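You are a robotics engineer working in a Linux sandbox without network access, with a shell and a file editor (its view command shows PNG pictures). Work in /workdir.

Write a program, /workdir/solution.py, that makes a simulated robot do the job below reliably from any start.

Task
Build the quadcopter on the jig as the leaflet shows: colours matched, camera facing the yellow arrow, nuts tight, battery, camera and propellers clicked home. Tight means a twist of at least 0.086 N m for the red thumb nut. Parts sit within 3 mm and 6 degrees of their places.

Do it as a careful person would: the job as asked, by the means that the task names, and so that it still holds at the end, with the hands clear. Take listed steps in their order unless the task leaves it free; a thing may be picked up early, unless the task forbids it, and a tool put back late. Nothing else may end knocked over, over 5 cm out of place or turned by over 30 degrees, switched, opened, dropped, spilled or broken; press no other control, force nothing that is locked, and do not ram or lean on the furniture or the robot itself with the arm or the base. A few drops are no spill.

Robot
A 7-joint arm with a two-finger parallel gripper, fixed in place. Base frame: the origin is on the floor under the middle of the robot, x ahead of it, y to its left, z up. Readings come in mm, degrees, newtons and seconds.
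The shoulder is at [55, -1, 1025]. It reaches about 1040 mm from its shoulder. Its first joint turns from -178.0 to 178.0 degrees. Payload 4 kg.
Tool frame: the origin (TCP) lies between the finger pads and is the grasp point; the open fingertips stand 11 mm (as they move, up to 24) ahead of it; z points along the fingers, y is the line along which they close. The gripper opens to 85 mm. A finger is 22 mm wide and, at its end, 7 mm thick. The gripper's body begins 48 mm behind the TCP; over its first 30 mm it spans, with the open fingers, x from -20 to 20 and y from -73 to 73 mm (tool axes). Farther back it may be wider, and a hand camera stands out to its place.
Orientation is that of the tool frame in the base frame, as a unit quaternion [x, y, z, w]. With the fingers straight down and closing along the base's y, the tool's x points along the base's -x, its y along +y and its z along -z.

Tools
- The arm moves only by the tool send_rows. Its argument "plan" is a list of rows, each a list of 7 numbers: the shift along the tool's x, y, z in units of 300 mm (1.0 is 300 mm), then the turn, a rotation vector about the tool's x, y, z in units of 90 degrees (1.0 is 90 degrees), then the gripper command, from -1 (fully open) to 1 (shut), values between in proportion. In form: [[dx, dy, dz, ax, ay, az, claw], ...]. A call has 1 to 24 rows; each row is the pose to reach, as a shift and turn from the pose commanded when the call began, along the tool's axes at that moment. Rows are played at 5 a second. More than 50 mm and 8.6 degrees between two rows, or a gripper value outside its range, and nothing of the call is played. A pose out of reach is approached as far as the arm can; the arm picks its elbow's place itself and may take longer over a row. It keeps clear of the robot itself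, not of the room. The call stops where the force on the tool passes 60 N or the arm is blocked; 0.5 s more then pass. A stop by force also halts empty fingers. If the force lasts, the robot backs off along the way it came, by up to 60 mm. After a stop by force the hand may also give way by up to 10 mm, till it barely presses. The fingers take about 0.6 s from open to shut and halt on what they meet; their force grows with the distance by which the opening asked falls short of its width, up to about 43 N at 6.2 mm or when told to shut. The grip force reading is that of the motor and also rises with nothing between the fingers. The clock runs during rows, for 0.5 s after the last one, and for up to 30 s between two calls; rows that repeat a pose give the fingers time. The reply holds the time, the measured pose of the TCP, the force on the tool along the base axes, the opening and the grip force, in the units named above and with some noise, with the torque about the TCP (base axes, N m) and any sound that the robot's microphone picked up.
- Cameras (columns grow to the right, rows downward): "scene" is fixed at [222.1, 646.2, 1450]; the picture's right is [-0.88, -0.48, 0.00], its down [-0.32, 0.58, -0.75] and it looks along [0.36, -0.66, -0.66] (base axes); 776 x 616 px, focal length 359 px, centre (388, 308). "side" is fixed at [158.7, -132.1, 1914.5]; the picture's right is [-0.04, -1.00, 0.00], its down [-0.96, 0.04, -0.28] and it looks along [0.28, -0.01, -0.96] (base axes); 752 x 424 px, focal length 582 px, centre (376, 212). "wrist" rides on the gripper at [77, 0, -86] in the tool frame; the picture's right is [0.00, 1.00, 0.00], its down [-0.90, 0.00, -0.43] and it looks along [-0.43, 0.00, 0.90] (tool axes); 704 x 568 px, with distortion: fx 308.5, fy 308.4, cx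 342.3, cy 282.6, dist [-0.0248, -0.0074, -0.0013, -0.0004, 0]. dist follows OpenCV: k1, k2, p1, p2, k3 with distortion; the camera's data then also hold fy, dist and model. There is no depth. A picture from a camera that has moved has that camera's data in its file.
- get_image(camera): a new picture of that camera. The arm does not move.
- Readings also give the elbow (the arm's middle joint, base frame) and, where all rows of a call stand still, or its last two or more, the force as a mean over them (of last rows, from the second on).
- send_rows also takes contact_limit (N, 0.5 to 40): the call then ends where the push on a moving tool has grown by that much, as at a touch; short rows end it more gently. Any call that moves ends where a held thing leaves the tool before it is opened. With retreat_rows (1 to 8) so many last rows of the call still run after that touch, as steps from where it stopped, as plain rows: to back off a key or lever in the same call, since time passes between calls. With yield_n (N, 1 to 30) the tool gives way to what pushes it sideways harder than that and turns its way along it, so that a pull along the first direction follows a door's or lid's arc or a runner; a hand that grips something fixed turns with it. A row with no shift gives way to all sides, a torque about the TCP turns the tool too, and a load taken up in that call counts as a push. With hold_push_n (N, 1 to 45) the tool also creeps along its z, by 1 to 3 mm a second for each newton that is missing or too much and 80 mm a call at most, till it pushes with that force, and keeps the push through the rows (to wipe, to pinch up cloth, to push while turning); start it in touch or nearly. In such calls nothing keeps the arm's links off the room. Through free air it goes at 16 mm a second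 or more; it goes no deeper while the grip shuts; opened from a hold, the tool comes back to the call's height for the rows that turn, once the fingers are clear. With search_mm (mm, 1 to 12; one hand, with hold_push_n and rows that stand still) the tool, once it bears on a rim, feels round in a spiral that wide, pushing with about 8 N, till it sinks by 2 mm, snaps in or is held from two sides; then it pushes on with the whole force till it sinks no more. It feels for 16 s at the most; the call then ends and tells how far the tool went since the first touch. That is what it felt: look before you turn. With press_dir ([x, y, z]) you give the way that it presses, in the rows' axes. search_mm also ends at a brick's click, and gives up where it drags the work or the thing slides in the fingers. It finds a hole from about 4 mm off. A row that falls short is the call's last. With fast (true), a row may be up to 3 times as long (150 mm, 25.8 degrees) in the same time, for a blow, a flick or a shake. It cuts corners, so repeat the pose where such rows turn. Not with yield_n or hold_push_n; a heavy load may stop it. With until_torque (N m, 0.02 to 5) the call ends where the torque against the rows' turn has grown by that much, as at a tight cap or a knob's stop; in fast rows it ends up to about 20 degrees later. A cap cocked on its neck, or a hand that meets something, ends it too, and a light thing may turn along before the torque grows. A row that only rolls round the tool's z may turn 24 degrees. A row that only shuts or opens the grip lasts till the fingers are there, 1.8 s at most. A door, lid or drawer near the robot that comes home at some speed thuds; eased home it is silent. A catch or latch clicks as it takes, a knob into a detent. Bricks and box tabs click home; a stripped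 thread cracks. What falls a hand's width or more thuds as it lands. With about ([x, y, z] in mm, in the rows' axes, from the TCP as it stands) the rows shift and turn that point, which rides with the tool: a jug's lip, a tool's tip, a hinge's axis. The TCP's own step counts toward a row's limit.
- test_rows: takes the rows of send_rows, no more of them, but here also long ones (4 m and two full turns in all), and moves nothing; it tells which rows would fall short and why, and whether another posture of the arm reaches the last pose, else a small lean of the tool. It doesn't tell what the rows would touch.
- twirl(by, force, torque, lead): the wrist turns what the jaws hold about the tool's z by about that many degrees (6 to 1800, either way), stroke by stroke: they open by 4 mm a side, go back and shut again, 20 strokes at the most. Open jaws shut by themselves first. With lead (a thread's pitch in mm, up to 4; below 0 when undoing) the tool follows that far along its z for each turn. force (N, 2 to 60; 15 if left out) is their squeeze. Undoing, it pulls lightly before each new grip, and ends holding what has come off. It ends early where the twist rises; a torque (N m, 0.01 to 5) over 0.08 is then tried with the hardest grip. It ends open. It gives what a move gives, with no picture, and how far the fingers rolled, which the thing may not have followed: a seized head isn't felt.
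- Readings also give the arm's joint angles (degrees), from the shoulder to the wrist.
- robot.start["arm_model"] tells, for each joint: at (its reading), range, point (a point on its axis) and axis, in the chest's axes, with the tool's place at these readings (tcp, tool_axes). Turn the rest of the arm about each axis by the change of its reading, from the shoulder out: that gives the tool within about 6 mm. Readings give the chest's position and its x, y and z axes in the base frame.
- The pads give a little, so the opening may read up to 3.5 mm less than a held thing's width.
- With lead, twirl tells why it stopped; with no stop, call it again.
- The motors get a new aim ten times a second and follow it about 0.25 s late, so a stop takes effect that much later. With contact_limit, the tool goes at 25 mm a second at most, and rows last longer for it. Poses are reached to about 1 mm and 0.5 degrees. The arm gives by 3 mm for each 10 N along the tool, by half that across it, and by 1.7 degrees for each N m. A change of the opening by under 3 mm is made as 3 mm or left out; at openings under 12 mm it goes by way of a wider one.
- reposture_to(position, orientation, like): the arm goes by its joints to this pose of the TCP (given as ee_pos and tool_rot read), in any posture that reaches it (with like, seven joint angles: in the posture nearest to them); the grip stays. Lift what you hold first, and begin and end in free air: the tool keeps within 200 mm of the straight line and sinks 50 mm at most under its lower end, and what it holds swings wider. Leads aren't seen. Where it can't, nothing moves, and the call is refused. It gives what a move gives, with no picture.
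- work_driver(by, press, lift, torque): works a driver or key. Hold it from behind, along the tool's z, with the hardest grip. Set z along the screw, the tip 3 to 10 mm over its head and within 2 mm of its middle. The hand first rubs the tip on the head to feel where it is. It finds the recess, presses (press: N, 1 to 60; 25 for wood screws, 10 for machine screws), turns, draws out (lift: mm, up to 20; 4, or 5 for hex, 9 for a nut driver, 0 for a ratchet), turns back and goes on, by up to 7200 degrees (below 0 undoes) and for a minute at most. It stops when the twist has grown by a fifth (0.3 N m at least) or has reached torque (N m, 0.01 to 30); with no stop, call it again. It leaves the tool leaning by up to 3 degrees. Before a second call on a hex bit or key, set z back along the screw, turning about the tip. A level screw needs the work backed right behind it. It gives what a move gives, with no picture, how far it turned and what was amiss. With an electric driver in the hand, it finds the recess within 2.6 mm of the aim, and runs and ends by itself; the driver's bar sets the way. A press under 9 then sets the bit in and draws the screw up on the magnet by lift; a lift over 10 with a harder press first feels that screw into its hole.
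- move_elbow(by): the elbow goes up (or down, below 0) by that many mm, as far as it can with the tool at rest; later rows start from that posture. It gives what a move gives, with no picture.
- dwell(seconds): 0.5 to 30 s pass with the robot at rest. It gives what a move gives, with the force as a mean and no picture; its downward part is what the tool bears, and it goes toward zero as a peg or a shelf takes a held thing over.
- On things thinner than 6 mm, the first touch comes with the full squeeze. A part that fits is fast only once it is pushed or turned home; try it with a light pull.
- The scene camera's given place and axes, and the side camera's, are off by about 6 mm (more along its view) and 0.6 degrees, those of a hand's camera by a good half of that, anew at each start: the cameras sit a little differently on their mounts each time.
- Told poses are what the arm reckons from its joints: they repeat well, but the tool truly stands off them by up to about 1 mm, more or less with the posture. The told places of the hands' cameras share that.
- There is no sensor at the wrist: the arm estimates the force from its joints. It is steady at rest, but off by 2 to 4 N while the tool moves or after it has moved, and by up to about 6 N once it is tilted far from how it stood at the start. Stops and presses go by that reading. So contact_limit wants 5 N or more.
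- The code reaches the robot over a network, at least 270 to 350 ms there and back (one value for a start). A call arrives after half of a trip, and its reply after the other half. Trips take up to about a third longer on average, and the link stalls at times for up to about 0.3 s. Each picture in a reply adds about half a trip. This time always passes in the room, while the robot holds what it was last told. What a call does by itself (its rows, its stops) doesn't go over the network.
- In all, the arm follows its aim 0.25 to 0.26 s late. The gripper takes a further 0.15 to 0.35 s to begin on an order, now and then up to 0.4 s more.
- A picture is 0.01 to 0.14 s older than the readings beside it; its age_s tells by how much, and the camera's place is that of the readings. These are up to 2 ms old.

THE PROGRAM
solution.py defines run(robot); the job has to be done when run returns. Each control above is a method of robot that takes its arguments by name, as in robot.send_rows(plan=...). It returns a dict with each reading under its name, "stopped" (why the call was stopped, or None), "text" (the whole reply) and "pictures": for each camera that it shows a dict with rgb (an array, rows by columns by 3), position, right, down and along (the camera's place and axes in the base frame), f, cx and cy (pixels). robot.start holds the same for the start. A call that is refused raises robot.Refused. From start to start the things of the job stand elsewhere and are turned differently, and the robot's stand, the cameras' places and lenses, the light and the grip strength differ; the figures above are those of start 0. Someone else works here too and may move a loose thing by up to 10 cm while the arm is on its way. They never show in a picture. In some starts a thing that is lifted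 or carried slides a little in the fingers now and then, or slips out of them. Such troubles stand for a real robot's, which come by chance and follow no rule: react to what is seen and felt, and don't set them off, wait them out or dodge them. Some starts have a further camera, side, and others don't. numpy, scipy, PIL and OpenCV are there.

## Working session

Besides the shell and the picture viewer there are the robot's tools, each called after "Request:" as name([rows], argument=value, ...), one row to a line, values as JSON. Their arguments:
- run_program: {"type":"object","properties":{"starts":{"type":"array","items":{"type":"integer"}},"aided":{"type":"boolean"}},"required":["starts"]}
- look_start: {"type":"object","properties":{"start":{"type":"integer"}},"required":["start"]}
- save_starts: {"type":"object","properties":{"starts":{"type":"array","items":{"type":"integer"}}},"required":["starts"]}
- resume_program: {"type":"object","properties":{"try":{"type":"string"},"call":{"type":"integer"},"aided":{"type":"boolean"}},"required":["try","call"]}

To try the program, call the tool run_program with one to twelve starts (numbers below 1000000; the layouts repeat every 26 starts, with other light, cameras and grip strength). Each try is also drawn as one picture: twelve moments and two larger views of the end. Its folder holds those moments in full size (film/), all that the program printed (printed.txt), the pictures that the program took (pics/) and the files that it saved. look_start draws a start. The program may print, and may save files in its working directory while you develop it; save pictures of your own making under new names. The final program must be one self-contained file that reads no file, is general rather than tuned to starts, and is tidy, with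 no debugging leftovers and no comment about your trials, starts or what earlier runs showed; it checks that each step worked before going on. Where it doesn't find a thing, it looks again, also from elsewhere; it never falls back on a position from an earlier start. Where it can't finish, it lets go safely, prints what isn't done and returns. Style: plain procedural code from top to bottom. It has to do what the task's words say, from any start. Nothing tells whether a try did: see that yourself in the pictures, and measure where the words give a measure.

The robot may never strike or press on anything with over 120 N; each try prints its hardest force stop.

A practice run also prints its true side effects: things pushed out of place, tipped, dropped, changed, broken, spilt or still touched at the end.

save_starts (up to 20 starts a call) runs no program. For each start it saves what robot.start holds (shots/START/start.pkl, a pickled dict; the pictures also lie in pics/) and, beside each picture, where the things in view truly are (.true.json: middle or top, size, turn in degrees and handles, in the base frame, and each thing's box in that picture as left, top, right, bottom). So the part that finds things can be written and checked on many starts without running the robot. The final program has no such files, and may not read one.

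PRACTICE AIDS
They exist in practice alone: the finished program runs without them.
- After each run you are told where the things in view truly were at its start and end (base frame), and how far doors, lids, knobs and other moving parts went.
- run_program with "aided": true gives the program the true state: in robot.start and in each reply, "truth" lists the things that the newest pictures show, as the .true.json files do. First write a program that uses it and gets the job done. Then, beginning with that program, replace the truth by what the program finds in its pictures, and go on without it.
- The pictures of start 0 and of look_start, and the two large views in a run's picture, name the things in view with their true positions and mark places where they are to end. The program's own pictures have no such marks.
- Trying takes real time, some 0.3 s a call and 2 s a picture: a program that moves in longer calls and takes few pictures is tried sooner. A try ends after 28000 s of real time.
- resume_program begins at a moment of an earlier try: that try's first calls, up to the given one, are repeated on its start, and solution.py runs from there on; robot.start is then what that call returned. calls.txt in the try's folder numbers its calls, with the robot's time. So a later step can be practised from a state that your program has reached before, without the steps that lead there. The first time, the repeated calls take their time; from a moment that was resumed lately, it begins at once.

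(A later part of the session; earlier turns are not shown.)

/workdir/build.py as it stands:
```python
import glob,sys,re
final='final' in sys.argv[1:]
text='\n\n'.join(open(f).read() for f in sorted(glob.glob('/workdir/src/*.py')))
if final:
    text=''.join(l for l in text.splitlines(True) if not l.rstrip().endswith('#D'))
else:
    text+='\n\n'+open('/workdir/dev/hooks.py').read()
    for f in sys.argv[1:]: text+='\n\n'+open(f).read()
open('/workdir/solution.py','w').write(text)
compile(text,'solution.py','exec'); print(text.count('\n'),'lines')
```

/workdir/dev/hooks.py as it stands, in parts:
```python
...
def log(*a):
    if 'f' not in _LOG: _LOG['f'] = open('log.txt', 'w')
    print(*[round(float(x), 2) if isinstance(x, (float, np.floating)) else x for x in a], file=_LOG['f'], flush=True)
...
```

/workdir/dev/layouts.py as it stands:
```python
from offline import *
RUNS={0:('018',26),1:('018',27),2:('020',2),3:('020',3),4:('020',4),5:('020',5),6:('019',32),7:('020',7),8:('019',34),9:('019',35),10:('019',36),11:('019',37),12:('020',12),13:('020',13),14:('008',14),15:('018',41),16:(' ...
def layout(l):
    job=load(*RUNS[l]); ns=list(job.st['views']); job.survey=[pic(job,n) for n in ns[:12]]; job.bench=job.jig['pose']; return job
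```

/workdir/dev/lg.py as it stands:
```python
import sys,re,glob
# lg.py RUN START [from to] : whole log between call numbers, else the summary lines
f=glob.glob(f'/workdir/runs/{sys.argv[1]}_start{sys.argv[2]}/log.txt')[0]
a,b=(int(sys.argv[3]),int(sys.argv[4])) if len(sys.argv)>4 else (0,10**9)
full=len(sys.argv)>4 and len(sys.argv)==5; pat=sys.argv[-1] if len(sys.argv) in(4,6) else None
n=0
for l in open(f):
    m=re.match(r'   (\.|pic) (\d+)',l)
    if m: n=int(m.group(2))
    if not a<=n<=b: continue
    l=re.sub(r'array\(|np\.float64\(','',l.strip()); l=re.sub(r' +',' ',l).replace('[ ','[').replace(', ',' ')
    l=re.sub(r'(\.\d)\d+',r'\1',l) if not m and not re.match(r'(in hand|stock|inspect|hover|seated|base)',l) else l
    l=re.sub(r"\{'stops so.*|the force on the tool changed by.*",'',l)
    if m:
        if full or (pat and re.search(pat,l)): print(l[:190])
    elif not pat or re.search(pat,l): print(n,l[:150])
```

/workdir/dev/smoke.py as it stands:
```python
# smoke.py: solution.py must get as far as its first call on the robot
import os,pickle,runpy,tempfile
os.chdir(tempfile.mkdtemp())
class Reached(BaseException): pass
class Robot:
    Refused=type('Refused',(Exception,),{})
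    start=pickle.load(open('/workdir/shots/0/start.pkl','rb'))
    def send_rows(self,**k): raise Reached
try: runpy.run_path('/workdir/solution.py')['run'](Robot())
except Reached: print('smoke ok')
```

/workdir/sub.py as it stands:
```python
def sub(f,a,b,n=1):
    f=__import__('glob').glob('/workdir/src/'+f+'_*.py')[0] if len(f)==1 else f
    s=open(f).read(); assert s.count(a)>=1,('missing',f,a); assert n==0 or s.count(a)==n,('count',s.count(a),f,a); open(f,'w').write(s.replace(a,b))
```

```bash
cd /workdir && python - <<'E'
from sub import sub
sub('j', '''        except (RuntimeError, job.robot.Refused) as trouble:
            print("Trying again:", trouble)
            log("TROUBLE", trouble)  #D''', '''        except (RuntimeError, ValueError, job.robot.Refused) as trouble:
            print("Trying again:", trouble)
            log("TROUBLE", trouble, "" if type(trouble) is RuntimeError else traceback.format_exc())  #D''')
sub('j', '''    except (RuntimeError, LookupError, robot.Refused) as trouble:
        print(f"Not done''', '''    except Exception as trouble:
        log("END", traceback.format_exc())  #D
        print(f"Not done''')
E
python build.py && python dev/smoke.py; cat dev/hooks.py; (timeout 560 python dev/dry.py plain "[0]" $(seq 0 12) > /tmp/d1.txt 2>&1 &) ; timeout 560 python dev/dry.py plain "[0]" $(seq 13 25) > /tmp/d2.txt 2>&1; sleep 10; cat /tmp/d1.txt /tmp/d2.txt | cut -c1-200
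```

```text
1862 lines
smoke ok
# dev-only helpers, appended to solution.py by build.py
import pickle, time, traceback, os
np.set_printoptions(precision=2, suppress=True, linewidth=220)
_LOG = {}
def log(*a):
    if 'f' not in _LOG: _LOG['f'] = open('log.txt', 'w')
    print(*[round(float(x), 2) if isinstance(x, (float, np.floating)) else x for x in a], file=_LOG['f'], flush=True)
_STD = ('stopped','text','clock','ee_pos','tool_rot','contact_force','moment','finger_gap','gripper_force','joint angles','elbow',"joints allow a turn about the tool's z of",'chest position','chest axes','pictures','arm_model','truth')
def log_reply(job, r):
    import sys
    f = sys._getframe(2); names = []
    while f and len(names) < 3: names.append(f.f_code.co_name); f = f.f_back
    _LOG['n'] = _LOG.get('n', -1) + 1
    log('   .', _LOG['n'], '<'.join(n for n in names if n != 'play'), r['clock'], r['ee_pos'], 'F', r['contact_force'], 'gap', r['finger_gap'], r['gripper_force'], 'q', [round(q) for q in r['joint angles']], (r.get('stopped') or '').replace('the force on the tool changed by as much as was asked; the commanded pose now lies on the row\'s line, as far along as the tool got','touch'), {k: v for k, v in r.items() if k not in _STD and k != 'mean force' and not k.startswith(('stopped','out of reach','stops so'))} or '')
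def log_view(job, view):
    _LOG['n'] += 1; view['n'] = _LOG['n']
    _LOG.setdefault('views', {})[view['n']] = dict(gap=view['gap'], tool=view['tool'], things=[(t['name'], t['pose'], t.get('placed')) for t in job.things], held=job.held and job.held['name'], in_hand=job.in_hand)
    log('   pic', view['n']); dump(job)
def dump(job):
    pickle.dump(dict(camera=job.camera, told_camera=job.told_camera, shoulder=job.shoulder, views=_LOG.get('views'), things=[(t['name'], t['pose'], t.get('placed')) for t in job.things]), open('state.pkl', 'wb'))
DEBUG = []
def truth_of(job, name): return round(time.time() - _LOG.setdefault('t0', time.time())), round(time.process_time())
def save_job(job, name):
    d = dict(vars(job)); d.pop('robot'); d.pop('kit'); d['n'] = _LOG['n']
    d['survey'] = [dict(v, rgb=np.float16(v['rgb']), paints={}) for v in job.survey]
    for t in job.things: t['views'] = []
    pickle.dump(d, open(name + '.job', 'wb')); log('SAVED', name, _LOG['n'])
def load_job(robot, path):
    import glob
    d = pickle.load(open(glob.glob('/workdir/runs/' + path + '.job')[0], 'rb')); job = SimpleNamespace(robot=robot, kit=make_kit(), **d)
    for v in job.survey: v['rgb'] = np.float32(v['rgb'])
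    for t in job.things: t['kind'] = job.kit[t['name']]
    _LOG['n'] = 0; job.clicked = False
    return job
0 0 ok 33s can 30 leaf 16 bend 8 aside ['nut', 'nut'] 
1 0 ok 22s can 30 leaf 14 bend 18 aside ['camera'] 
2 0 ok 37s can 30 leaf 30 bend 12 aside ['nut', 'nut', 'camera'] 
3 0 ok 27s can 30 leaf 24 bend 7 aside ['nut', 'camera'] {'the nut was in the way': 1}
4 0 ok 35s can 30 leaf 18 bend -29 aside [] 
5 0 ok 30s can 30 leaf 25 bend 7 aside ['camera'] 
6 0 ok 12s can 30 leaf 16 bend 12 aside [] 
7 0 ok 18s can 30 leaf 30 bend 12 aside ['camera'] 
8 0 ok 26s can 30 leaf 19 bend 3 aside [] 
9 0 ok 29s can 30 leaf 18 bend 11 aside ['camera'] 
10 0 ok 39s can 30 leaf 14 bend 12 aside ['camera'] 
11 0 ok 20s can 30 leaf 13 bend 16 aside ['battery', 'camera'] 
12 0 ok 35s can 30 leaf 20 bend 10 aside ['nut'] {'the nut was in the way': 1}
13 0 ok 25s can 30 leaf 30 bend 10 aside ['deck', 'nut'] {'the deck was in the way': 1}
14 0 ok 27s can 30 leaf 30 bend 15 aside ['camera'] 
15 0 ok 35s can 30 leaf 18 bend -30 aside ['nut', 'nut', 'nut'] {'the nut was in the way': 1}
16 0 ok 26s can 30 leaf 14 bend 20 aside ['nut', 'camera'] {'the nut was in the way': 1}
17 0 ok 23s can 30 leaf 14 bend -26 aside [] 
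18 0 ok 25s can 30 leaf 19 bend 14 aside ['nut', 'camera'] {'the nut was in the way': 1}
19 0 ok 26s can 30 leaf 26 bend -14 aside [] 
20 0 ok 28s can 30 leaf 30 bend 18 aside ['nut', 'camera'] {'the nut was in the way': 1}
21 0 ok 42s can 30 leaf 15 bend 12 aside ['nut', 'nut', 'nut', 'camera'] {'the nut was in the way': 1}
22 0 ok 20s can 30 leaf 13 bend 16 aside [] 
23 0 ok 47s can 30 leaf 29 bend 10 aside ['nut', 'camera'] {'the nut was in the way': 1}
24 0 ok 34s can 30 leaf 16 bend 12 aside ['nut', 'nut'] 
25 0 ok 31s can 30 leaf 13 bend 9 aside ['camera'] 
```

```bash
cd /workdir; ps aux | grep -c "dry.py"; free -m | head -2; wc -l solution.py; grep -c "harness" solution.py; cp solution.py dev/solution_031.py
```

```text
1
               total        used        free      shared  buff/cache   available
Mem:            3984         323        3705          13         159        3661
1862 solution.py
0
```

Request:
run_program(starts=[167,171,180,160,179,177,169,173,159,156,175,176])

```text
start 167: the program ran to its end; ended at 1731 s after 620 calls; force stops 0; side effects: none; picture: runs/031_start167/film.png
truly, at the start (base frame, mm): studded bottom plate middle [465.0, 132.0, 762.0], turned -169.0 degrees; green motor arm middle [301.0, 498.0, 758.0], turned 14.0 degrees; orange motor arm middle [199.0, 548.0, 758.0], turned -100.0 degrees; green motor arm middle [553.0, 448.0, 758.0], turned 150.0 degrees; orange motor arm middle [356.0, 676.0, 758.0], turned 110.0 degrees; top deck middle [661.0, 221.0, 763.0], turned -40.0 degrees; red thumb nut middle [267.0, 399.0, 747.0], turned 139.0 degrees; red thumb nut middle [196.0, 788.0, 747.0], turned 46.0 degrees; red thumb nut middle [125.0, 435.0, 747.0], turned -171.0 degrees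; red thumb nut middle [60.0, 506.0, 747.0], turned 47.0 degrees; blue flight battery middle [460.0, 707.0, 753.0], turned 84.0 degrees; white nose camera middle [412.0, 564.0, 750.0], turned 93.0 degrees; green two-blade propeller middle [639.0, 61.0, 764.0], turned -73.0 degrees; orange two-blade propeller middle [695.0, 74.0, 764.0], turned -80.0 degrees; green two-blade propeller middle [808.0, 100.0, 764.0], turned -75.0 degrees; orange two-blade propeller middle [752.0, 87.0, 764.0], turned -82.0 degrees
truly, at the end (base frame, mm): studded bottom plate middle [428.0, 365.0, 770.0], turned 135.0 degrees; green motor arm middle [504.0, 365.0, 781.0], turned 0.0 degrees; orange motor arm middle [428.0, 290.0, 781.0], turned -90.0 degrees; green motor arm middle [353.0, 365.0, 781.0], turned 180.0 degrees; orange motor arm middle [428.0, 440.0, 781.0], turned 90.0 degrees; top deck middle [428.0, 365.0, 774.0], turned -46.0 degrees; red thumb nut middle [385.0, 365.0, 778.0], turned 124.0 degrees; red thumb nut middle [428.0, 407.0, 778.0], turned -39.0 degrees; red thumb nut middle [428.0, 323.0, 778.0], turned -155.0 degrees; red thumb nut middle [470.0, 365.0, 778.0], turned -42.0 degrees; blue flight battery middle [436.0, 373.0, 785.0], turned 135.0 degrees; white nose camera middle [385.0, 323.0, 786.0], turned -45.0 degrees; green two-blade propeller middle [308.0, 365.0, 791.0], turned -1.0 degrees; orange two-blade propeller middle [428.0, 245.0, 791.0], turned 92.0 degrees; green two-blade propeller middle [549.0, 365.0, 791.0], turned -2.0 degrees; orange two-blade propeller middle [428.0, 484.0, 791.0], turned -87.0 degrees
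The quadcopter is built.

start 171: the program ran to its end; ended at 1780 s after 653 calls; force stops 0; side effects: none; picture: runs/031_start171/film.png
truly, at the start (base frame, mm): studded bottom plate middle [449.0, -194.0, 766.0], turned 1.0 degrees; green motor arm middle [596.0, 169.0, 758.0], turned 77.0 degrees; orange motor arm middle [538.0, 380.0, 758.0], turned -73.0 degrees; green motor arm middle [504.0, 173.0, 758.0], turned 70.0 degrees; orange motor arm middle [319.0, 161.0, 758.0], turned 66.0 degrees; top deck middle [316.0, -70.0, 752.0], turned -165.0 degrees; red thumb nut middle [717.0, 321.0, 747.0], turned 161.0 degrees; red thumb nut middle [289.0, 246.0, 747.0], turned -154.0 degrees; red thumb nut middle [531.0, 7.0, 756.0], turned 35.0 degrees; red thumb nut middle [397.0, 115.0, 747.0], turned -171.0 degrees; blue flight battery middle [753.0, 152.0, 753.0], turned 8.0 degrees; white nose camera middle [535.0, 280.0, 750.0], turned 167.0 degrees; green two-blade propeller middle [362.0, -435.0, 764.0], turned -71.0 degrees; orange two-blade propeller middle [418.0, -419.0, 764.0], turned -78.0 degrees; green two-blade propeller middle [530.0, -389.0, 764.0], turned -73.0 degrees; orange two-blade propeller middle [474.0, -404.0, 764.0], turned -80.0 degrees
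truly, at the end (base frame, mm): studded bottom plate middle [461.0, -45.0, 770.0], turned 90.0 degrees; green motor arm middle [514.0, -99.0, 781.0], turned -45.0 degrees; orange motor arm middle [514.0, 9.0, 781.0], turned 45.0 degrees; green motor arm middle [407.0, 8.0, 781.0], turned 135.0 degrees; orange motor arm middle [407.0, -98.0, 781.0], turned -135.0 degrees; top deck middle [461.0, -45.0, 774.0], turned -90.0 degrees; red thumb nut middle [491.0, -15.0, 778.0], turned 118.0 degrees; red thumb nut middle [491.0, -75.0, 778.0], turned 70.0 degrees; red thumb nut middle [431.0, -75.0, 778.0], turned -82.0 degrees; red thumb nut middle [431.0, -15.0, 778.0], turned 68.0 degrees; blue flight battery middle [473.0, -45.0, 785.0], turned -90.0 degrees; white nose camera middle [402.0, -45.0, 786.0], turned -91.0 degrees; green two-blade propeller middle [546.0, -130.0, 791.0], turned -46.0 degrees; orange two-blade propeller middle [545.0, 40.0, 791.0], turned 47.0 degrees; green two-blade propeller middle [375.0, 39.0, 791.0], turned -46.0 degrees; orange two-blade propeller middle [376.0, -129.0, 791.0], turned 46.0 degrees
Trying again: the nut was in the way
The quadcopter is built.

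start 180: the program ran to its end; ended at 1959 s after 723 calls; force stops 0; side effects: none; picture: runs/031_start180/film.png
truly, at the start (base frame, mm): studded bottom plate middle [586.0, 67.0, 764.0], turned 90.0 degrees; green motor arm middle [246.0, 325.0, 758.0], turned 129.0 degrees; orange motor arm middle [588.0, 461.0, 758.0], turned 87.0 degrees; green motor arm middle [496.0, 659.0, 758.0], turned 38.0 degrees; orange motor arm middle [345.0, 391.0, 758.0], turned 105.0 degrees; top deck middle [713.0, 236.0, 757.0], turned -114.0 degrees; red thumb nut middle [172.0, 584.0, 747.0], turned -107.0 degrees; red thumb nut middle [282.0, 513.0, 747.0], turned 83.0 degrees; red thumb nut middle [119.0, 633.0, 747.0], turned 158.0 degrees; red thumb nut middle [438.0, 429.0, 748.0], turned 43.0 degrees; blue flight battery middle [415.0, 487.0, 753.0], turned -106.0 degrees; white nose camera middle [397.0, 616.0, 750.0], turned 35.0 degrees; green two-blade propeller middle [739.0, -44.0, 764.0], turned -35.0 degrees; orange two-blade propeller middle [776.0, 1.0, 764.0], turned -42.0 degrees; green two-blade propeller middle [848.0, 92.0, 764.0], turned -37.0 degrees; orange two-blade propeller middle [812.0, 46.0, 764.0], turned -44.0 degrees
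truly, at the end (base frame, mm): studded bottom plate middle [499.0, 294.0, 770.0], turned 135.0 degrees; green motor arm middle [423.0, 294.0, 781.0], turned 180.0 degrees; orange motor arm middle [499.0, 370.0, 781.0], turned 89.0 degrees; green motor arm middle [575.0, 294.0, 781.0], turned 0.0 degrees; orange motor arm middle [498.0, 219.0, 781.0], turned -90.0 degrees; top deck middle [499.0, 295.0, 774.0], turned -45.0 degrees; red thumb nut middle [541.0, 294.0, 778.0], turned -167.0 degrees; red thumb nut middle [498.0, 252.0, 778.0], turned -46.0 degrees; red thumb nut middle [499.0, 337.0, 778.0], turned 75.0 degrees; red thumb nut middle [456.0, 294.0, 778.0], turned -160.0 degrees; blue flight battery middle [508.0, 303.0, 785.0], turned -46.0 degrees; white nose camera middle [457.0, 253.0, 786.0], turned -45.0 degrees; green two-blade propeller middle [619.0, 294.0, 791.0], turned -1.0 degrees; orange two-blade propeller middle [499.0, 414.0, 791.0], turned 92.0 degrees; green two-blade propeller middle [379.0, 294.0, 791.0], turned -1.0 degrees; orange two-blade propeller middle [498.0, 174.0, 791.0], turned 91.0 degrees
Trying again: the nut slipped out of the fingers
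Trying again: no grip on the nut
Trying again: the camera has moved
Trying again: the camera has slid in the fingers
The quadcopter is built.

start 160: the program ran to its end; ended at 1681 s after 588 calls; force stops 0; side effects: none; picture: runs/031_start160/film.png
truly, at the start (base frame, mm): studded bottom plate middle [393.0, -379.0, 763.0], turned 159.0 degrees; green motor arm middle [300.0, -197.0, 758.0], turned 117.0 degrees; orange motor arm middle [737.0, 198.0, 758.0], turned -142.0 degrees; green motor arm middle [566.0, 32.0, 758.0], turned 114.0 degrees; orange motor arm middle [445.0, 96.0, 758.0], turned 36.0 degrees; top deck middle [587.0, -419.0, 761.0], turned 178.0 degrees; red thumb nut middle [353.0, 15.0, 747.0], turned -88.0 degrees; red thumb nut middle [444.0, 23.0, 747.0], turned 8.0 degrees; red thumb nut middle [308.0, -30.0, 747.0], turned 2.0 degrees; red thumb nut middle [345.0, 280.0, 747.0], turned -169.0 degrees; blue flight battery middle [638.0, -274.0, 753.0], turned -56.0 degrees; white nose camera middle [638.0, 103.0, 750.0], turned -116.0 degrees; green two-blade propeller middle [373.0, -555.0, 764.0], turned -103.0 degrees; orange two-blade propeller middle [429.0, -573.0, 764.0], turned -110.0 degrees; green two-blade propeller middle [540.0, -607.0, 764.0], turned -105.0 degrees; orange two-blade propeller middle [484.0, -590.0, 764.0], turned -112.0 degrees
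truly, at the end (base frame, mm): studded bottom plate middle [460.0, -195.0, 770.0], turned -91.0 degrees; green motor arm middle [407.0, -142.0, 781.0], turned 135.0 degrees; orange motor arm middle [514.0, -142.0, 781.0], turned 45.0 degrees; green motor arm middle [514.0, -249.0, 781.0], turned -45.0 degrees; orange motor arm middle [407.0, -248.0, 781.0], turned -134.0 degrees; top deck middle [460.0, -196.0, 774.0], turned -91.0 degrees; red thumb nut middle [490.0, -225.0, 778.0], turned -160.0 degrees; red thumb nut middle [431.0, -165.0, 778.0], turned -82.0 degrees; red thumb nut middle [430.0, -225.0, 778.0], turned -127.0 degrees; red thumb nut middle [491.0, -165.0, 778.0], turned 121.0 degrees; blue flight battery middle [472.0, -196.0, 785.0], turned -90.0 degrees; white nose camera middle [401.0, -195.0, 786.0], turned -90.0 degrees; green two-blade propeller middle [376.0, -110.0, 791.0], turned -47.0 degrees; orange two-blade propeller middle [376.0, -280.0, 791.0], turned 47.0 degrees; green two-blade propeller middle [546.0, -280.0, 791.0], turned -46.0 degrees; orange two-blade propeller middle [545.0, -111.0, 791.0], turned 46.0 degrees
Trying again: the orange arm slipped out of the fingers
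The quadcopter is built.

start 179: the program ran to its end; ended at 1783 s after 630 calls; force stops 0; side effects: none; picture: runs/031_start179/film.png
truly, at the start (base frame, mm): studded bottom plate middle [391.0, -264.0, 763.0], turned 69.0 degrees; green motor arm middle [453.0, 474.0, 758.0], turned -74.0 degrees; orange motor arm middle [663.0, 230.0, 758.0], turned 104.0 degrees; green motor arm middle [505.0, 242.0, 758.0], turned 46.0 degrees; orange motor arm middle [386.0, 198.0, 758.0], turned 85.0 degrees; top deck middle [563.0, -297.0, 763.0], turned -94.0 degrees; red thumb nut middle [393.0, 2.0, 756.0], turned -161.0 degrees; red thumb nut middle [307.0, 69.0, 747.0], turned 55.0 degrees; red thumb nut middle [541.0, -6.0, 756.0], turned -139.0 degrees; red thumb nut middle [280.0, 271.0, 747.0], turned 27.0 degrees; blue flight battery middle [596.0, 139.0, 753.0], turned -171.0 degrees; white nose camera middle [486.0, 136.0, 750.0], turned -135.0 degrees; green two-blade propeller middle [340.0, -426.0, 764.0], turned -93.0 degrees; orange two-blade propeller middle [397.0, -433.0, 764.0], turned -100.0 degrees; green two-blade propeller middle [512.0, -447.0, 764.0], turned -95.0 degrees; orange two-blade propeller middle [455.0, -440.0, 764.0], turned -102.0 degrees
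truly, at the end (base frame, mm): studded bottom plate middle [461.0, -45.0, 770.0], turned 89.0 degrees; green motor arm middle [514.0, -99.0, 781.0], turned -45.0 degrees; orange motor arm middle [514.0, 8.0, 781.0], turned 45.0 degrees; green motor arm middle [407.0, 8.0, 781.0], turned 135.0 degrees; orange motor arm middle [407.0, -99.0, 781.0], turned -135.0 degrees; top deck middle [461.0, -45.0, 774.0], turned -91.0 degrees; red thumb nut middle [430.0, -75.0, 778.0], turned 102.0 degrees; red thumb nut middle [490.0, -75.0, 778.0], turned 19.0 degrees; red thumb nut middle [431.0, -15.0, 778.0], turned -114.0 degrees; red thumb nut middle [491.0, -15.0, 778.0], turned -50.0 degrees; blue flight battery middle [473.0, -45.0, 785.0], turned 90.0 degrees; white nose camera middle [402.0, -45.0, 786.0], turned -91.0 degrees; green two-blade propeller middle [376.0, 40.0, 791.0], turned -46.0 degrees; orange two-blade propeller middle [376.0, -130.0, 791.0], turned 47.0 degrees; green two-blade propeller middle [546.0, -130.0, 791.0], turned -46.0 degrees; orange two-blade propeller middle [546.0, 39.0, 791.0], turned 46.0 degrees
Trying again: the nut was in the way
The quadcopter is built.

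start 177: the program ran to its end; ended at 1944 s after 725 calls; force stops 0; side effects: none; picture: runs/031_start177/film.png
truly, at the start (base frame, mm): studded bottom plate middle [526.0, 130.0, 765.0], turned -107.0 degrees; green motor arm middle [327.0, 201.0, 758.0], turned -48.0 degrees; orange motor arm middle [485.0, 482.0, 758.0], turned -89.0 degrees; green motor arm middle [301.0, 499.0, 758.0], turned -79.0 degrees; orange motor arm middle [236.0, 405.0, 758.0], turned 123.0 degrees; top deck middle [688.0, 268.0, 761.0], turned -150.0 degrees; red thumb nut middle [178.0, 671.0, 747.0], turned -67.0 degrees; red thumb nut middle [394.0, 562.0, 747.0], turned -39.0 degrees; red thumb nut middle [166.0, 308.0, 747.0], turned 48.0 degrees; red thumb nut middle [409.0, 381.0, 756.0], turned 61.0 degrees; blue flight battery middle [377.0, 656.0, 753.0], turned 91.0 degrees; white nose camera middle [576.0, 353.0, 750.0], turned -105.0 degrees; green two-blade propeller middle [661.0, -25.0, 764.0], turned -46.0 degrees; orange two-blade propeller middle [705.0, 12.0, 764.0], turned -53.0 degrees; green two-blade propeller middle [794.0, 87.0, 764.0], turned -48.0 degrees; orange two-blade propeller middle [749.0, 50.0, 764.0], turned -55.0 degrees
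truly, at the end (base frame, mm): studded bottom plate middle [428.0, 294.0, 770.0], turned -45.0 degrees; green motor arm middle [353.0, 294.0, 781.0], turned 180.0 degrees; orange motor arm middle [427.0, 218.0, 781.0], turned -90.0 degrees; green motor arm middle [504.0, 294.0, 781.0], turned -1.0 degrees; orange motor arm middle [428.0, 369.0, 781.0], turned 90.0 degrees; top deck middle [428.0, 294.0, 774.0], turned -45.0 degrees; red thumb nut middle [428.0, 336.0, 778.0], turned -135.0 degrees; red thumb nut middle [470.0, 294.0, 778.0], turned -74.0 degrees; red thumb nut middle [428.0, 251.0, 778.0], turned 84.0 degrees; red thumb nut middle [386.0, 294.0, 778.0], turned 68.0 degrees; blue flight battery middle [436.0, 302.0, 785.0], turned 135.0 degrees; white nose camera middle [386.0, 252.0, 786.0], turned -45.0 degrees; green two-blade propeller middle [308.0, 294.0, 791.0], turned -1.0 degrees; orange two-blade propeller middle [427.0, 174.0, 791.0], turned 92.0 degrees; green two-blade propeller middle [548.0, 293.0, 791.0], turned -2.0 degrees; orange two-blade propeller middle [429.0, 413.0, 791.0], turned 91.0 degrees
Trying again: the nut was in the way
Trying again: the nut slipped out of the fingers
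The quadcopter is built.

start 169: the program ran to its end; ended at 1808 s after 657 calls; force stops 0; side effects: none; picture: runs/031_start169/film.png
truly, at the start (base frame, mm): studded bottom plate middle [336.0, -387.0, 761.0], turned -149.0 degrees; green motor arm middle [364.0, 77.0, 758.0], turned 92.0 degrees; orange motor arm middle [604.0, 32.0, 758.0], turned 86.0 degrees; green motor arm middle [442.0, -56.0, 758.0], turned 8.0 degrees; orange motor arm middle [449.0, 43.0, 758.0], turned 128.0 degrees; top deck middle [593.0, -353.0, 760.0], turned -147.0 degrees; red thumb nut middle [370.0, 262.0, 747.0], turned 136.0 degrees; red thumb nut middle [313.0, 293.0, 747.0], turned 5.0 degrees; red thumb nut middle [544.0, -191.0, 756.0], turned 169.0 degrees; red thumb nut middle [321.0, 127.0, 747.0], turned 170.0 degrees; blue flight battery middle [626.0, -152.0, 753.0], turned 142.0 degrees; white nose camera middle [608.0, 160.0, 750.0], turned -157.0 degrees; green two-blade propeller middle [378.0, -595.0, 764.0], turned -77.0 degrees; orange two-blade propeller middle [435.0, -586.0, 764.0], turned -84.0 degrees; green two-blade propeller middle [550.0, -569.0, 764.0], turned -79.0 degrees; orange two-blade propeller middle [493.0, -577.0, 764.0], turned -86.0 degrees
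truly, at the end (base frame, mm): studded bottom plate middle [461.0, -195.0, 770.0], turned -91.0 degrees; green motor arm middle [515.0, -249.0, 781.0], turned -45.0 degrees; orange motor arm middle [514.0, -142.0, 781.0], turned 45.0 degrees; green motor arm middle [407.0, -142.0, 781.0], turned 135.0 degrees; orange motor arm middle [407.0, -248.0, 781.0], turned -135.0 degrees; top deck middle [461.0, -195.0, 774.0], turned -91.0 degrees; red thumb nut middle [490.0, -225.0, 778.0], turned 47.0 degrees; red thumb nut middle [491.0, -165.0, 778.0], turned -94.0 degrees; red thumb nut middle [431.0, -165.0, 778.0], turned -107.0 degrees; red thumb nut middle [430.0, -225.0, 778.0], turned -167.0 degrees; blue flight battery middle [473.0, -195.0, 785.0], turned 90.0 degrees; white nose camera middle [402.0, -194.0, 786.0], turned -91.0 degrees; green two-blade propeller middle [546.0, -281.0, 791.0], turned -47.0 degrees; orange two-blade propeller middle [545.0, -111.0, 791.0], turned 47.0 degrees; green two-blade propeller middle [376.0, -110.0, 791.0], turned -46.0 degrees; orange two-blade propeller middle [376.0, -279.0, 791.0], turned 47.0 degrees
Trying again: the deck was in the way
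Trying again: the orange arm has moved
Trying again: the deck slipped out of the fingers
Trying again: the camera has slid in the fingers
The quadcopter is built.

start 173: the program ran to its end; ended at 1662 s after 574 calls; force stops 0; side effects: none; picture: runs/031_start173/film.png
truly, at the start (base frame, mm): studded bottom plate middle [478.0, 65.0, 758.0], turned 8.0 degrees; green motor arm middle [263.0, 232.0, 758.0], turned -27.0 degrees; orange motor arm middle [430.0, 400.0, 758.0], turned 145.0 degrees; green motor arm middle [368.0, 561.0, 758.0], turned -132.0 degrees; orange motor arm middle [381.0, 316.0, 758.0], turned 145.0 degrees; top deck middle [690.0, 232.0, 752.0], turned -130.0 degrees; red thumb nut middle [196.0, 533.0, 747.0], turned -146.0 degrees; red thumb nut middle [481.0, 530.0, 747.0], turned -150.0 degrees; red thumb nut middle [116.0, 414.0, 747.0], turned -57.0 degrees; red thumb nut middle [267.0, 558.0, 747.0], turned 123.0 degrees; blue flight battery middle [556.0, 505.0, 753.0], turned -54.0 degrees; white nose camera middle [294.0, 595.0, 750.0], turned -57.0 degrees; green two-blade propeller middle [776.0, -160.0, 764.0], turned -16.0 degrees; orange two-blade propeller middle [796.0, -106.0, 764.0], turned -23.0 degrees; green two-blade propeller middle [835.0, 3.0, 764.0], turned -18.0 degrees; orange two-blade propeller middle [816.0, -51.0, 764.0], turned -25.0 degrees
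truly, at the end (base frame, mm): studded bottom plate middle [534.0, 188.0, 770.0], turned -45.0 degrees; green motor arm middle [458.0, 188.0, 781.0], turned 179.0 degrees; orange motor arm middle [534.0, 263.0, 781.0], turned 90.0 degrees; green motor arm middle [611.0, 188.0, 781.0], turned 0.0 degrees; orange motor arm middle [534.0, 112.0, 781.0], turned -90.0 degrees; top deck middle [535.0, 188.0, 774.0], turned -45.0 degrees; red thumb nut middle [535.0, 230.0, 778.0], turned 113.0 degrees; red thumb nut middle [492.0, 188.0, 778.0], turned 107.0 degrees; red thumb nut middle [577.0, 187.0, 778.0], turned -130.0 degrees; red thumb nut middle [534.0, 145.0, 778.0], turned 45.0 degrees; blue flight battery middle [543.0, 197.0, 785.0], turned -45.0 degrees; white nose camera middle [493.0, 146.0, 786.0], turned -45.0 degrees; green two-blade propeller middle [655.0, 187.0, 791.0], turned -2.0 degrees; orange two-blade propeller middle [535.0, 307.0, 791.0], turned 92.0 degrees; green two-blade propeller middle [414.0, 188.0, 791.0], turned -2.0 degrees; orange two-blade propeller middle [534.0, 68.0, 791.0], turned 91.0 degrees
The quadcopter is built.

start 159: the program ran to its end; ended at 1844 s after 712 calls; force stops 0; side effects: none; picture: runs/031_start159/film.png
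truly, at the start (base frame, mm): studded bottom plate middle [465.0, 184.0, 763.0], turned -157.0 degrees; green motor arm middle [211.0, 753.0, 758.0], turned -147.0 degrees; orange motor arm middle [33.0, 620.0, 758.0], turned -102.0 degrees; green motor arm middle [194.0, 464.0, 758.0], turned 14.0 degrees; orange motor arm middle [257.0, 257.0, 758.0], turned 133.0 degrees; top deck middle [597.0, 326.0, 758.0], turned -130.0 degrees; red thumb nut middle [297.0, 322.0, 756.0], turned 84.0 degrees; red thumb nut middle [212.0, 369.0, 747.0], turned -161.0 degrees; red thumb nut middle [425.0, 510.0, 747.0], turned 21.0 degrees; red thumb nut middle [336.0, 485.0, 747.0], turned 41.0 degrees; blue flight battery middle [115.0, 510.0, 753.0], turned -43.0 degrees; white nose camera middle [247.0, 607.0, 750.0], turned 127.0 degrees; green two-blade propeller middle [603.0, 14.0, 764.0], turned -40.0 degrees; orange two-blade propeller middle [643.0, 56.0, 764.0], turned -47.0 degrees; green two-blade propeller middle [723.0, 140.0, 764.0], turned -42.0 degrees; orange two-blade propeller middle [683.0, 98.0, 764.0], turned -49.0 degrees
truly, at the end (base frame, mm): studded bottom plate middle [393.0, 330.0, 770.0], turned 135.0 degrees; green motor arm middle [469.0, 330.0, 781.0], turned 0.0 degrees; orange motor arm middle [392.0, 405.0, 781.0], turned 90.0 degrees; green motor arm middle [317.0, 329.0, 781.0], turned 179.0 degrees; orange motor arm middle [392.0, 254.0, 781.0], turned -90.0 degrees; top deck middle [393.0, 330.0, 774.0], turned -44.0 degrees; red thumb nut middle [393.0, 372.0, 778.0], turned 111.0 degrees; red thumb nut middle [393.0, 287.0, 778.0], turned -119.0 degrees; red thumb nut middle [435.0, 330.0, 778.0], turned 3.0 degrees; red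 thumb nut middle [350.0, 330.0, 778.0], turned -69.0 degrees; blue flight battery middle [401.0, 338.0, 785.0], turned -44.0 degrees; white nose camera middle [351.0, 288.0, 786.0], turned -44.0 degrees; green two-blade propeller middle [273.0, 330.0, 791.0], turned -2.0 degrees; orange two-blade propeller middle [392.0, 210.0, 791.0], turned 92.0 degrees; green two-blade propeller middle [513.0, 329.0, 791.0], turned -1.0 degrees; orange two-blade propeller middle [392.0, 449.0, 791.0], turned 92.0 degrees
Trying again: the nut was in the way
Trying again: the orange arm isn't home
Trying again: the orange arm has slid in the fingers
The quadcopter is built.

start 156: the program ran to its end; ended at 1654 s after 569 calls; force stops 0; side effects: none; picture: runs/031_start156/film.png
truly, at the start (base frame, mm): studded bottom plate middle [504.0, -300.0, 765.0], turned 10.0 degrees; green motor arm middle [379.0, 98.0, 758.0], turned -169.0 degrees; orange motor arm middle [617.0, 4.0, 758.0], turned 127.0 degrees; green motor arm middle [310.0, -139.0, 758.0], turned -77.0 degrees; orange motor arm middle [461.0, 365.0, 758.0], turned -81.0 degrees; top deck middle [616.0, -322.0, 758.0], turned 0.0 degrees; red thumb nut middle [625.0, 170.0, 747.0], turned -16.0 degrees; red thumb nut middle [411.0, -57.0, 756.0], turned 11.0 degrees; red thumb nut middle [355.0, 332.0, 747.0], turned 62.0 degrees; red thumb nut middle [350.0, 5.0, 747.0], turned -108.0 degrees; blue flight battery middle [618.0, -187.0, 753.0], turned -4.0 degrees; white nose camera middle [506.0, 124.0, 750.0], turned 160.0 degrees; green two-blade propeller middle [479.0, -596.0, 764.0], turned -49.0 degrees; orange two-blade propeller middle [525.0, -561.0, 764.0], turned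 -56.0 degrees; green two-blade propeller middle [617.0, -490.0, 764.0], turned -51.0 degrees; orange two-blade propeller middle [571.0, -526.0, 764.0], turned -58.0 degrees
truly, at the end (base frame, mm): studded bottom plate middle [461.0, -145.0, 770.0], turned 90.0 degrees; green motor arm middle [514.0, -200.0, 781.0], turned -45.0 degrees; orange motor arm middle [407.0, -198.0, 781.0], turned -135.0 degrees; green motor arm middle [407.0, -92.0, 781.0], turned 136.0 degrees; orange motor arm middle [514.0, -92.0, 781.0], turned 45.0 degrees; top deck middle [461.0, -145.0, 774.0], turned -90.0 degrees; red thumb nut middle [490.0, -175.0, 778.0], turned -76.0 degrees; red thumb nut middle [431.0, -115.0, 778.0], turned 60.0 degrees; red thumb nut middle [491.0, -115.0, 778.0], turned -31.0 degrees; red thumb nut middle [430.0, -175.0, 778.0], turned 139.0 degrees; blue flight battery middle [473.0, -145.0, 785.0], turned 90.0 degrees; white nose camera middle [402.0, -145.0, 786.0], turned -90.0 degrees; green two-blade propeller middle [546.0, -231.0, 791.0], turned -46.0 degrees; orange two-blade propeller middle [545.0, -61.0, 791.0], turned 47.0 degrees; green two-blade propeller middle [375.0, -61.0, 791.0], turned -46.0 degrees; orange two-blade propeller middle [376.0, -230.0, 791.0], turned 46.0 degrees
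The quadcopter is built.

start 175: the program ran to its end; ended at 1739 s after 624 calls; force stops 0; side effects: none; picture: runs/031_start175/film.png
truly, at the start (base frame, mm): studded bottom plate middle [601.0, 74.0, 761.0], turned 47.0 degrees; green motor arm middle [281.0, 292.0, 758.0], turned 140.0 degrees; orange motor arm middle [440.0, 450.0, 758.0], turned 32.0 degrees; green motor arm middle [574.0, 376.0, 758.0], turned -14.0 degrees; orange motor arm middle [400.0, 97.0, 758.0], turned -48.0 degrees; top deck middle [706.0, 175.0, 760.0], turned 123.0 degrees; red thumb nut middle [341.0, 466.0, 747.0], turned -102.0 degrees; red thumb nut middle [463.0, 570.0, 747.0], turned -171.0 degrees; red thumb nut middle [213.0, 391.0, 747.0], turned 119.0 degrees; red thumb nut middle [447.0, 301.0, 756.0], turned -111.0 degrees; blue flight battery middle [663.0, 304.0, 753.0], turned 10.0 degrees; white nose camera middle [331.0, 639.0, 750.0], turned -22.0 degrees; green two-blade propeller middle [673.0, -96.0, 764.0], turned -47.0 degrees; orange two-blade propeller middle [718.0, -59.0, 764.0], turned -54.0 degrees; green two-blade propeller middle [808.0, 15.0, 764.0], turned -49.0 degrees; orange two-blade propeller middle [763.0, -22.0, 764.0], turned -56.0 degrees
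truly, at the end (base frame, mm): studded bottom plate middle [499.0, 223.0, 770.0], turned 134.0 degrees; green motor arm middle [575.0, 223.0, 781.0], turned 0.0 degrees; orange motor arm middle [499.0, 299.0, 781.0], turned 90.0 degrees; green motor arm middle [424.0, 223.0, 781.0], turned 180.0 degrees; orange motor arm middle [498.0, 148.0, 781.0], turned -90.0 degrees; top deck middle [499.0, 223.0, 774.0], turned -46.0 degrees; red thumb nut middle [498.0, 181.0, 778.0], turned 140.0 degrees; red thumb nut middle [499.0, 266.0, 778.0], turned 138.0 degrees; red thumb nut middle [541.0, 223.0, 778.0], turned -1.0 degrees; red thumb nut middle [456.0, 224.0, 778.0], turned 169.0 degrees; blue flight battery middle [508.0, 232.0, 785.0], turned -46.0 degrees; white nose camera middle [457.0, 182.0, 786.0], turned -45.0 degrees; green two-blade propeller middle [379.0, 224.0, 791.0], turned -1.0 degrees; orange two-blade propeller middle [498.0, 104.0, 791.0], turned 91.0 degrees; green two-blade propeller middle [620.0, 223.0, 791.0], turned -2.0 degrees; orange two-blade propeller middle [499.0, 343.0, 791.0], turned 92.0 degrees
Trying again: no grip on the plate
Trying again: the deck slipped out of the fingers
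The orange propeller is fast, but the pictures don't bear out its place.
The quadcopter is built.

start 176: the program ran to its end; ended at 1805 s after 642 calls; force stops 0; side effects: none; picture: runs/031_start176/film.png
truly, at the start (base frame, mm): studded bottom plate middle [496.0, 192.0, 766.0], turned -140.0 degrees; green motor arm middle [272.0, 575.0, 758.0], turned 37.0 degrees; orange motor arm middle [339.0, 782.0, 758.0], turned 17.0 degrees; green motor arm middle [140.0, 794.0, 758.0], turned -4.0 degrees; orange motor arm middle [183.0, 501.0, 758.0], turned 148.0 degrees; top deck middle [592.0, 323.0, 760.0], turned -154.0 degrees; red thumb nut middle [-2.0, 607.0, 747.0], turned 32.0 degrees; red thumb nut middle [91.0, 659.0, 747.0], turned 25.0 degrees; red thumb nut middle [354.0, 661.0, 747.0], turned -54.0 degrees; red thumb nut middle [343.0, 350.0, 756.0], turned -105.0 degrees; blue flight battery middle [407.0, 531.0, 753.0], turned -87.0 degrees; white nose camera middle [485.0, 443.0, 750.0], turned 180.0 degrees; green two-blade propeller middle [675.0, 11.0, 764.0], turned -26.0 degrees; orange two-blade propeller middle [704.0, 61.0, 764.0], turned -33.0 degrees; green two-blade propeller middle [762.0, 162.0, 764.0], turned -28.0 degrees; orange two-blade propeller middle [733.0, 112.0, 764.0], turned -35.0 degrees
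truly, at the end (base frame, mm): studded bottom plate middle [393.0, 329.0, 770.0], turned 135.0 degrees; green motor arm middle [317.0, 329.0, 781.0], turned 179.0 degrees; orange motor arm middle [393.0, 405.0, 781.0], turned 90.0 degrees; green motor arm middle [469.0, 329.0, 781.0], turned 0.0 degrees; orange motor arm middle [393.0, 254.0, 781.0], turned -90.0 degrees; top deck middle [393.0, 330.0, 774.0], turned -44.0 degrees; red thumb nut middle [393.0, 372.0, 778.0], turned -44.0 degrees; red thumb nut middle [435.0, 329.0, 778.0], turned -28.0 degrees; red thumb nut middle [393.0, 287.0, 778.0], turned -18.0 degrees; red thumb nut middle [350.0, 329.0, 778.0], turned 115.0 degrees; blue flight battery middle [401.0, 338.0, 785.0], turned -44.0 degrees; white nose camera middle [351.0, 287.0, 786.0], turned -45.0 degrees; green two-blade propeller middle [514.0, 329.0, 791.0], turned -1.0 degrees; orange two-blade propeller middle [393.0, 449.0, 791.0], turned 92.0 degrees; green two-blade propeller middle [272.0, 330.0, 791.0], turned -2.0 degrees; orange two-blade propeller middle [393.0, 210.0, 791.0], turned 91.0 degrees
Trying again: the nut was in the way
The quadcopter is built.
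```

View /workdir/runs/031_start175/film.png

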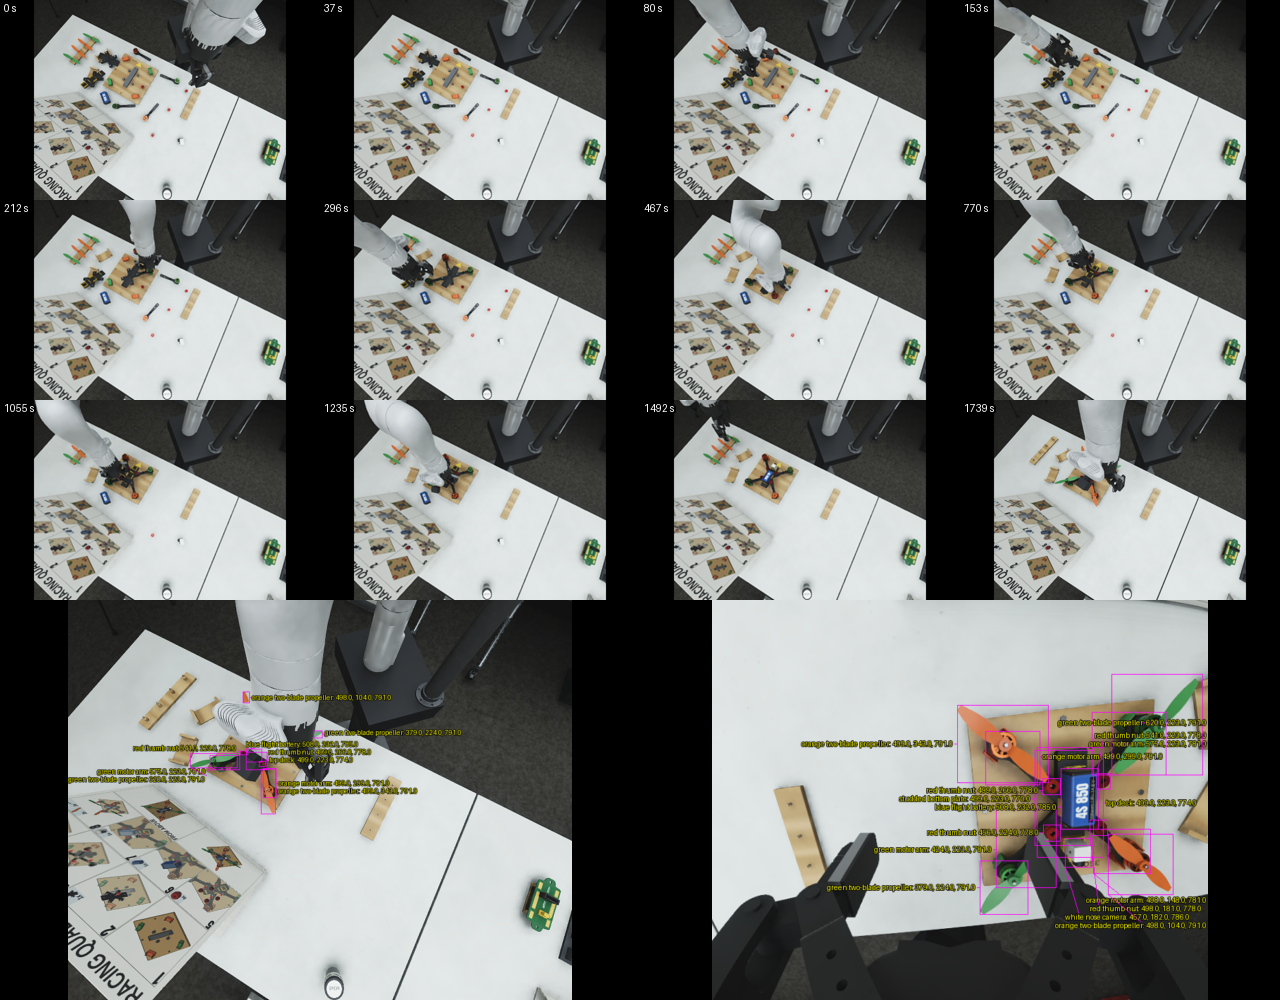

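```bash
cd /workdir
for s in 167 171 180 160 179 177 169 173 159 156 175 176; do echo -n "$s "; grep -h "^twirled" runs/031_start$s/log.txt | awk '{printf "%s/%s ", $2,$3}'; echo -n " maxF "; grep -o "F \[[^]]*\]" runs/031_start$s/log.txt | tr -d 'F[],' | awk '{m=sqrt($1*$1+$2*$2+$3*$3); if(m>M)M=m} END{print M}'; done; python dev/lg.py 031 175 "seated|TROUBLE" | cut -c1-140 | tail -9;  python dev/lg.py 031 159 "seated .*arm|TROUBLE|lowered .*arm|searched|in hand .*arm|hold .*arm" | cut -c1-140 | head -50
```

```text
167 2178.0/True 2172.0/True 2162.0/True 2172.0/True  maxF 46.5283
171 2172.0/True 2202.0/True 2172.0/True 2168.0/True  maxF 32.9099
180 2171.0/True 2201.0/True 2201.0/True 2162.0/True  maxF 36.2366
160 2171.0/True 2162.0/True 2162.0/True 2162.0/True  maxF 36.8436
179 2172.0/True 2172.0/True 2172.0/True 2162.0/True  maxF 35.014
177 2201.0/True 2162.0/True 2171.0/True 2161.0/True  maxF 47.219
169 2136.0/True 2177.0/True 2171.0/True 2171.0/True  maxF 35.7841
173 2162.0/True 2178.0/True 2171.0/True 2172.0/True  maxF 36.1587
159 2201.0/True 2182.0/True 2162.0/True 2182.0/True  maxF 45.1726
156 2171.0/True 2171.0/True 2162.0/True 2171.0/True  maxF 33.493
175 2162.0/True 2171.0/True 2201.0/True 2205.0/True  maxF 46.6301
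176 2201.0/True 2171.0/True 2181.0/True 2162.0/True  maxF 35.4274
329 seated nut 0.47 [-0.11 -0.32 -0.16 0.02 0. 0.25]
369 seated nut 0.64 [-0.48 -0.26 -0.02 0.02 0. -0.23]
409 seated nut 0.59 [-1.31 -1.14 0.62 0.02 0. 0.24]
435 seated battery 0.51 [-0.08 -0.11 0.42 0.02 0. 0.19]
468 seated camera 0.65 [0.48 -0.42 1.69 0.02 0. 0.28]
502 seated green propeller 0.75 [-0.63 -0.67 -2.04 0.02 0.01 0.71]
549 seated orange propeller 0.58 [0.57 0.49 3.42 0.02 0. -0.13]
584 seated green propeller 0.77 [-0.49 -0.12 -0.71 0.02 0. 0.02]
623 seated orange propeller 0.83 [0.27 1.07 1.48 0.02 0.01 0.7 ]
101 TROUBLE the nut was in the way
122 hold green arm 0.9 [0.2 0.0 -0. -0. 0. -0.1] ([0.2 0.0 -0.  -0.  0.  -0.1]) 0.9)
128 in hand green arm 0.66 [0. -0. 0. -0. 0. 0.]
128 in hand green arm 0.64 [0. -0. -0.01 -0.02 0.28 0.06]
128 in hand green arm 0.64 [0.01 0. -0.01 -0.02 0.28 0.06]
130 lowered green arm [0.4 0.5 -0.1 0.1 0.0 -0.1]
137 seated green arm 0.69 [0.18 -0.03 -0.33 0.01 -0. -0. ]
156 hold orange arm 0.9 [-0.2 0.0 -0. -0. 0. -0.0] ([-0.2 0.0 -0.  -0.  0.  -0.0]) 0.9)
162 in hand orange arm 0.06 [0. -0. 0. -0. 0. 0.]
162 in hand orange arm 0.66 [0.37 -0.02 0.69 0.13 0.46 -1.25]
162 in hand orange arm 0.65 [0.38 -0.02 0.69 0.13 0.41 -1.25]
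164 lowered orange arm [0.2 0.4 15.6 0.5 0.0 -0.0]
165 searched orange arm [0.3 -1.1 1.5 8.4 -0.4 0.2]
173 seated orange arm 0.62 [1.1 3.79 11.75 10.87 1.08 -1.56]
173 TROUBLE the orange arm isn't home
191 hold orange arm 0.4 [0.1 0. -0. 0. -0. -0.0] ([0.1 0.  -0.  0.  -0.  -0.0]) 0.4)
196 in hand orange arm 0.82 [0. 0. 0. -0. 0. 0.]
196 in hand orange arm 0.82 [0. 0. 0.03 -0.01 0.14 -0.03]
196 in hand orange arm 0.82 [0. 0. 0.02 -0.01 0.14 -0.03]
198 lowered orange arm [-0.1 0.2 0.0 0.3 0.3 -0.1]
205 seated orange arm 0.79 [0.3 0.5 0.6 0.01 -0. -0.37]
217 hold green arm 0.8 [-0.2 0.0 -0. -0. 0. 0.0] ([-0.2 0.0 -0.  -0.  0.  0.1 ]) 0.8)
223 in hand green arm 0.4 [0. 0. 0. -0. -0. 0.]
223 in hand green arm 0.7 [0.02 -0.02 0.35 0. 2.09 1.04]
223 in hand green arm 0.73 [-0.59 -0.04 1.42 0.29 2.22 1.25]
225 lowered green arm [0.4 -0.0 -0.1 0.0 0.5 0.1 ]
233 seated green arm 0.6 [0.28 -0.6 -1.29 0.01 -0.01 -0.56]
247 hold orange arm 0.9 [-0.2 0.0 -0. -0. 0. -0.0] ([-0.2 0.0 -0.  -0.  0.  -0.0]) 0.9)
252 in hand orange arm 0.04 [-0. -0. -0. 0. -0. 0.]
252 in hand orange arm 0.06 [0.15 0. 1.27 -0.02 0.1 0.27]
252 in hand orange arm 0.16 [1.4 0. -1. 0.13 -0.57 -3.4 ]
252 TROUBLE the orange arm has slid in the fingers
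254 in hand orange arm 0.08 [-0. -0. -0. -0. -0. 0.]
254 in hand orange arm 0.18 [-1.68 -0.01 0.76 0.11 2.66 -0.46]
254 in hand orange arm 0.88 [-0.69 -0.01 -1.3 0.21 -4.28 -6.14]
276 hold orange arm 0.8 [-0.2 0.0 -0. -0. -0. -0.0] ([-0.3  0.0 -0.  -0.  -0.  -0.0]) 0.8)
280 in hand orange arm 0.65 [0. 0. -0. -0. 0. -0.]
280 in hand orange arm 0.64 [0.08 -0. -0.14 -0. 0.02 -0. ]
280 in hand orange arm 0.65 [0.08 -0. -0.15 -0. 0.02 -0. ]
282 lowered orange arm [0.0 0.5 -0.2 0.1 -0. 0.0]
289 seated orange arm 0.62 [0.26 0.75 -0.05 0.01 -0.01 0.45]
```

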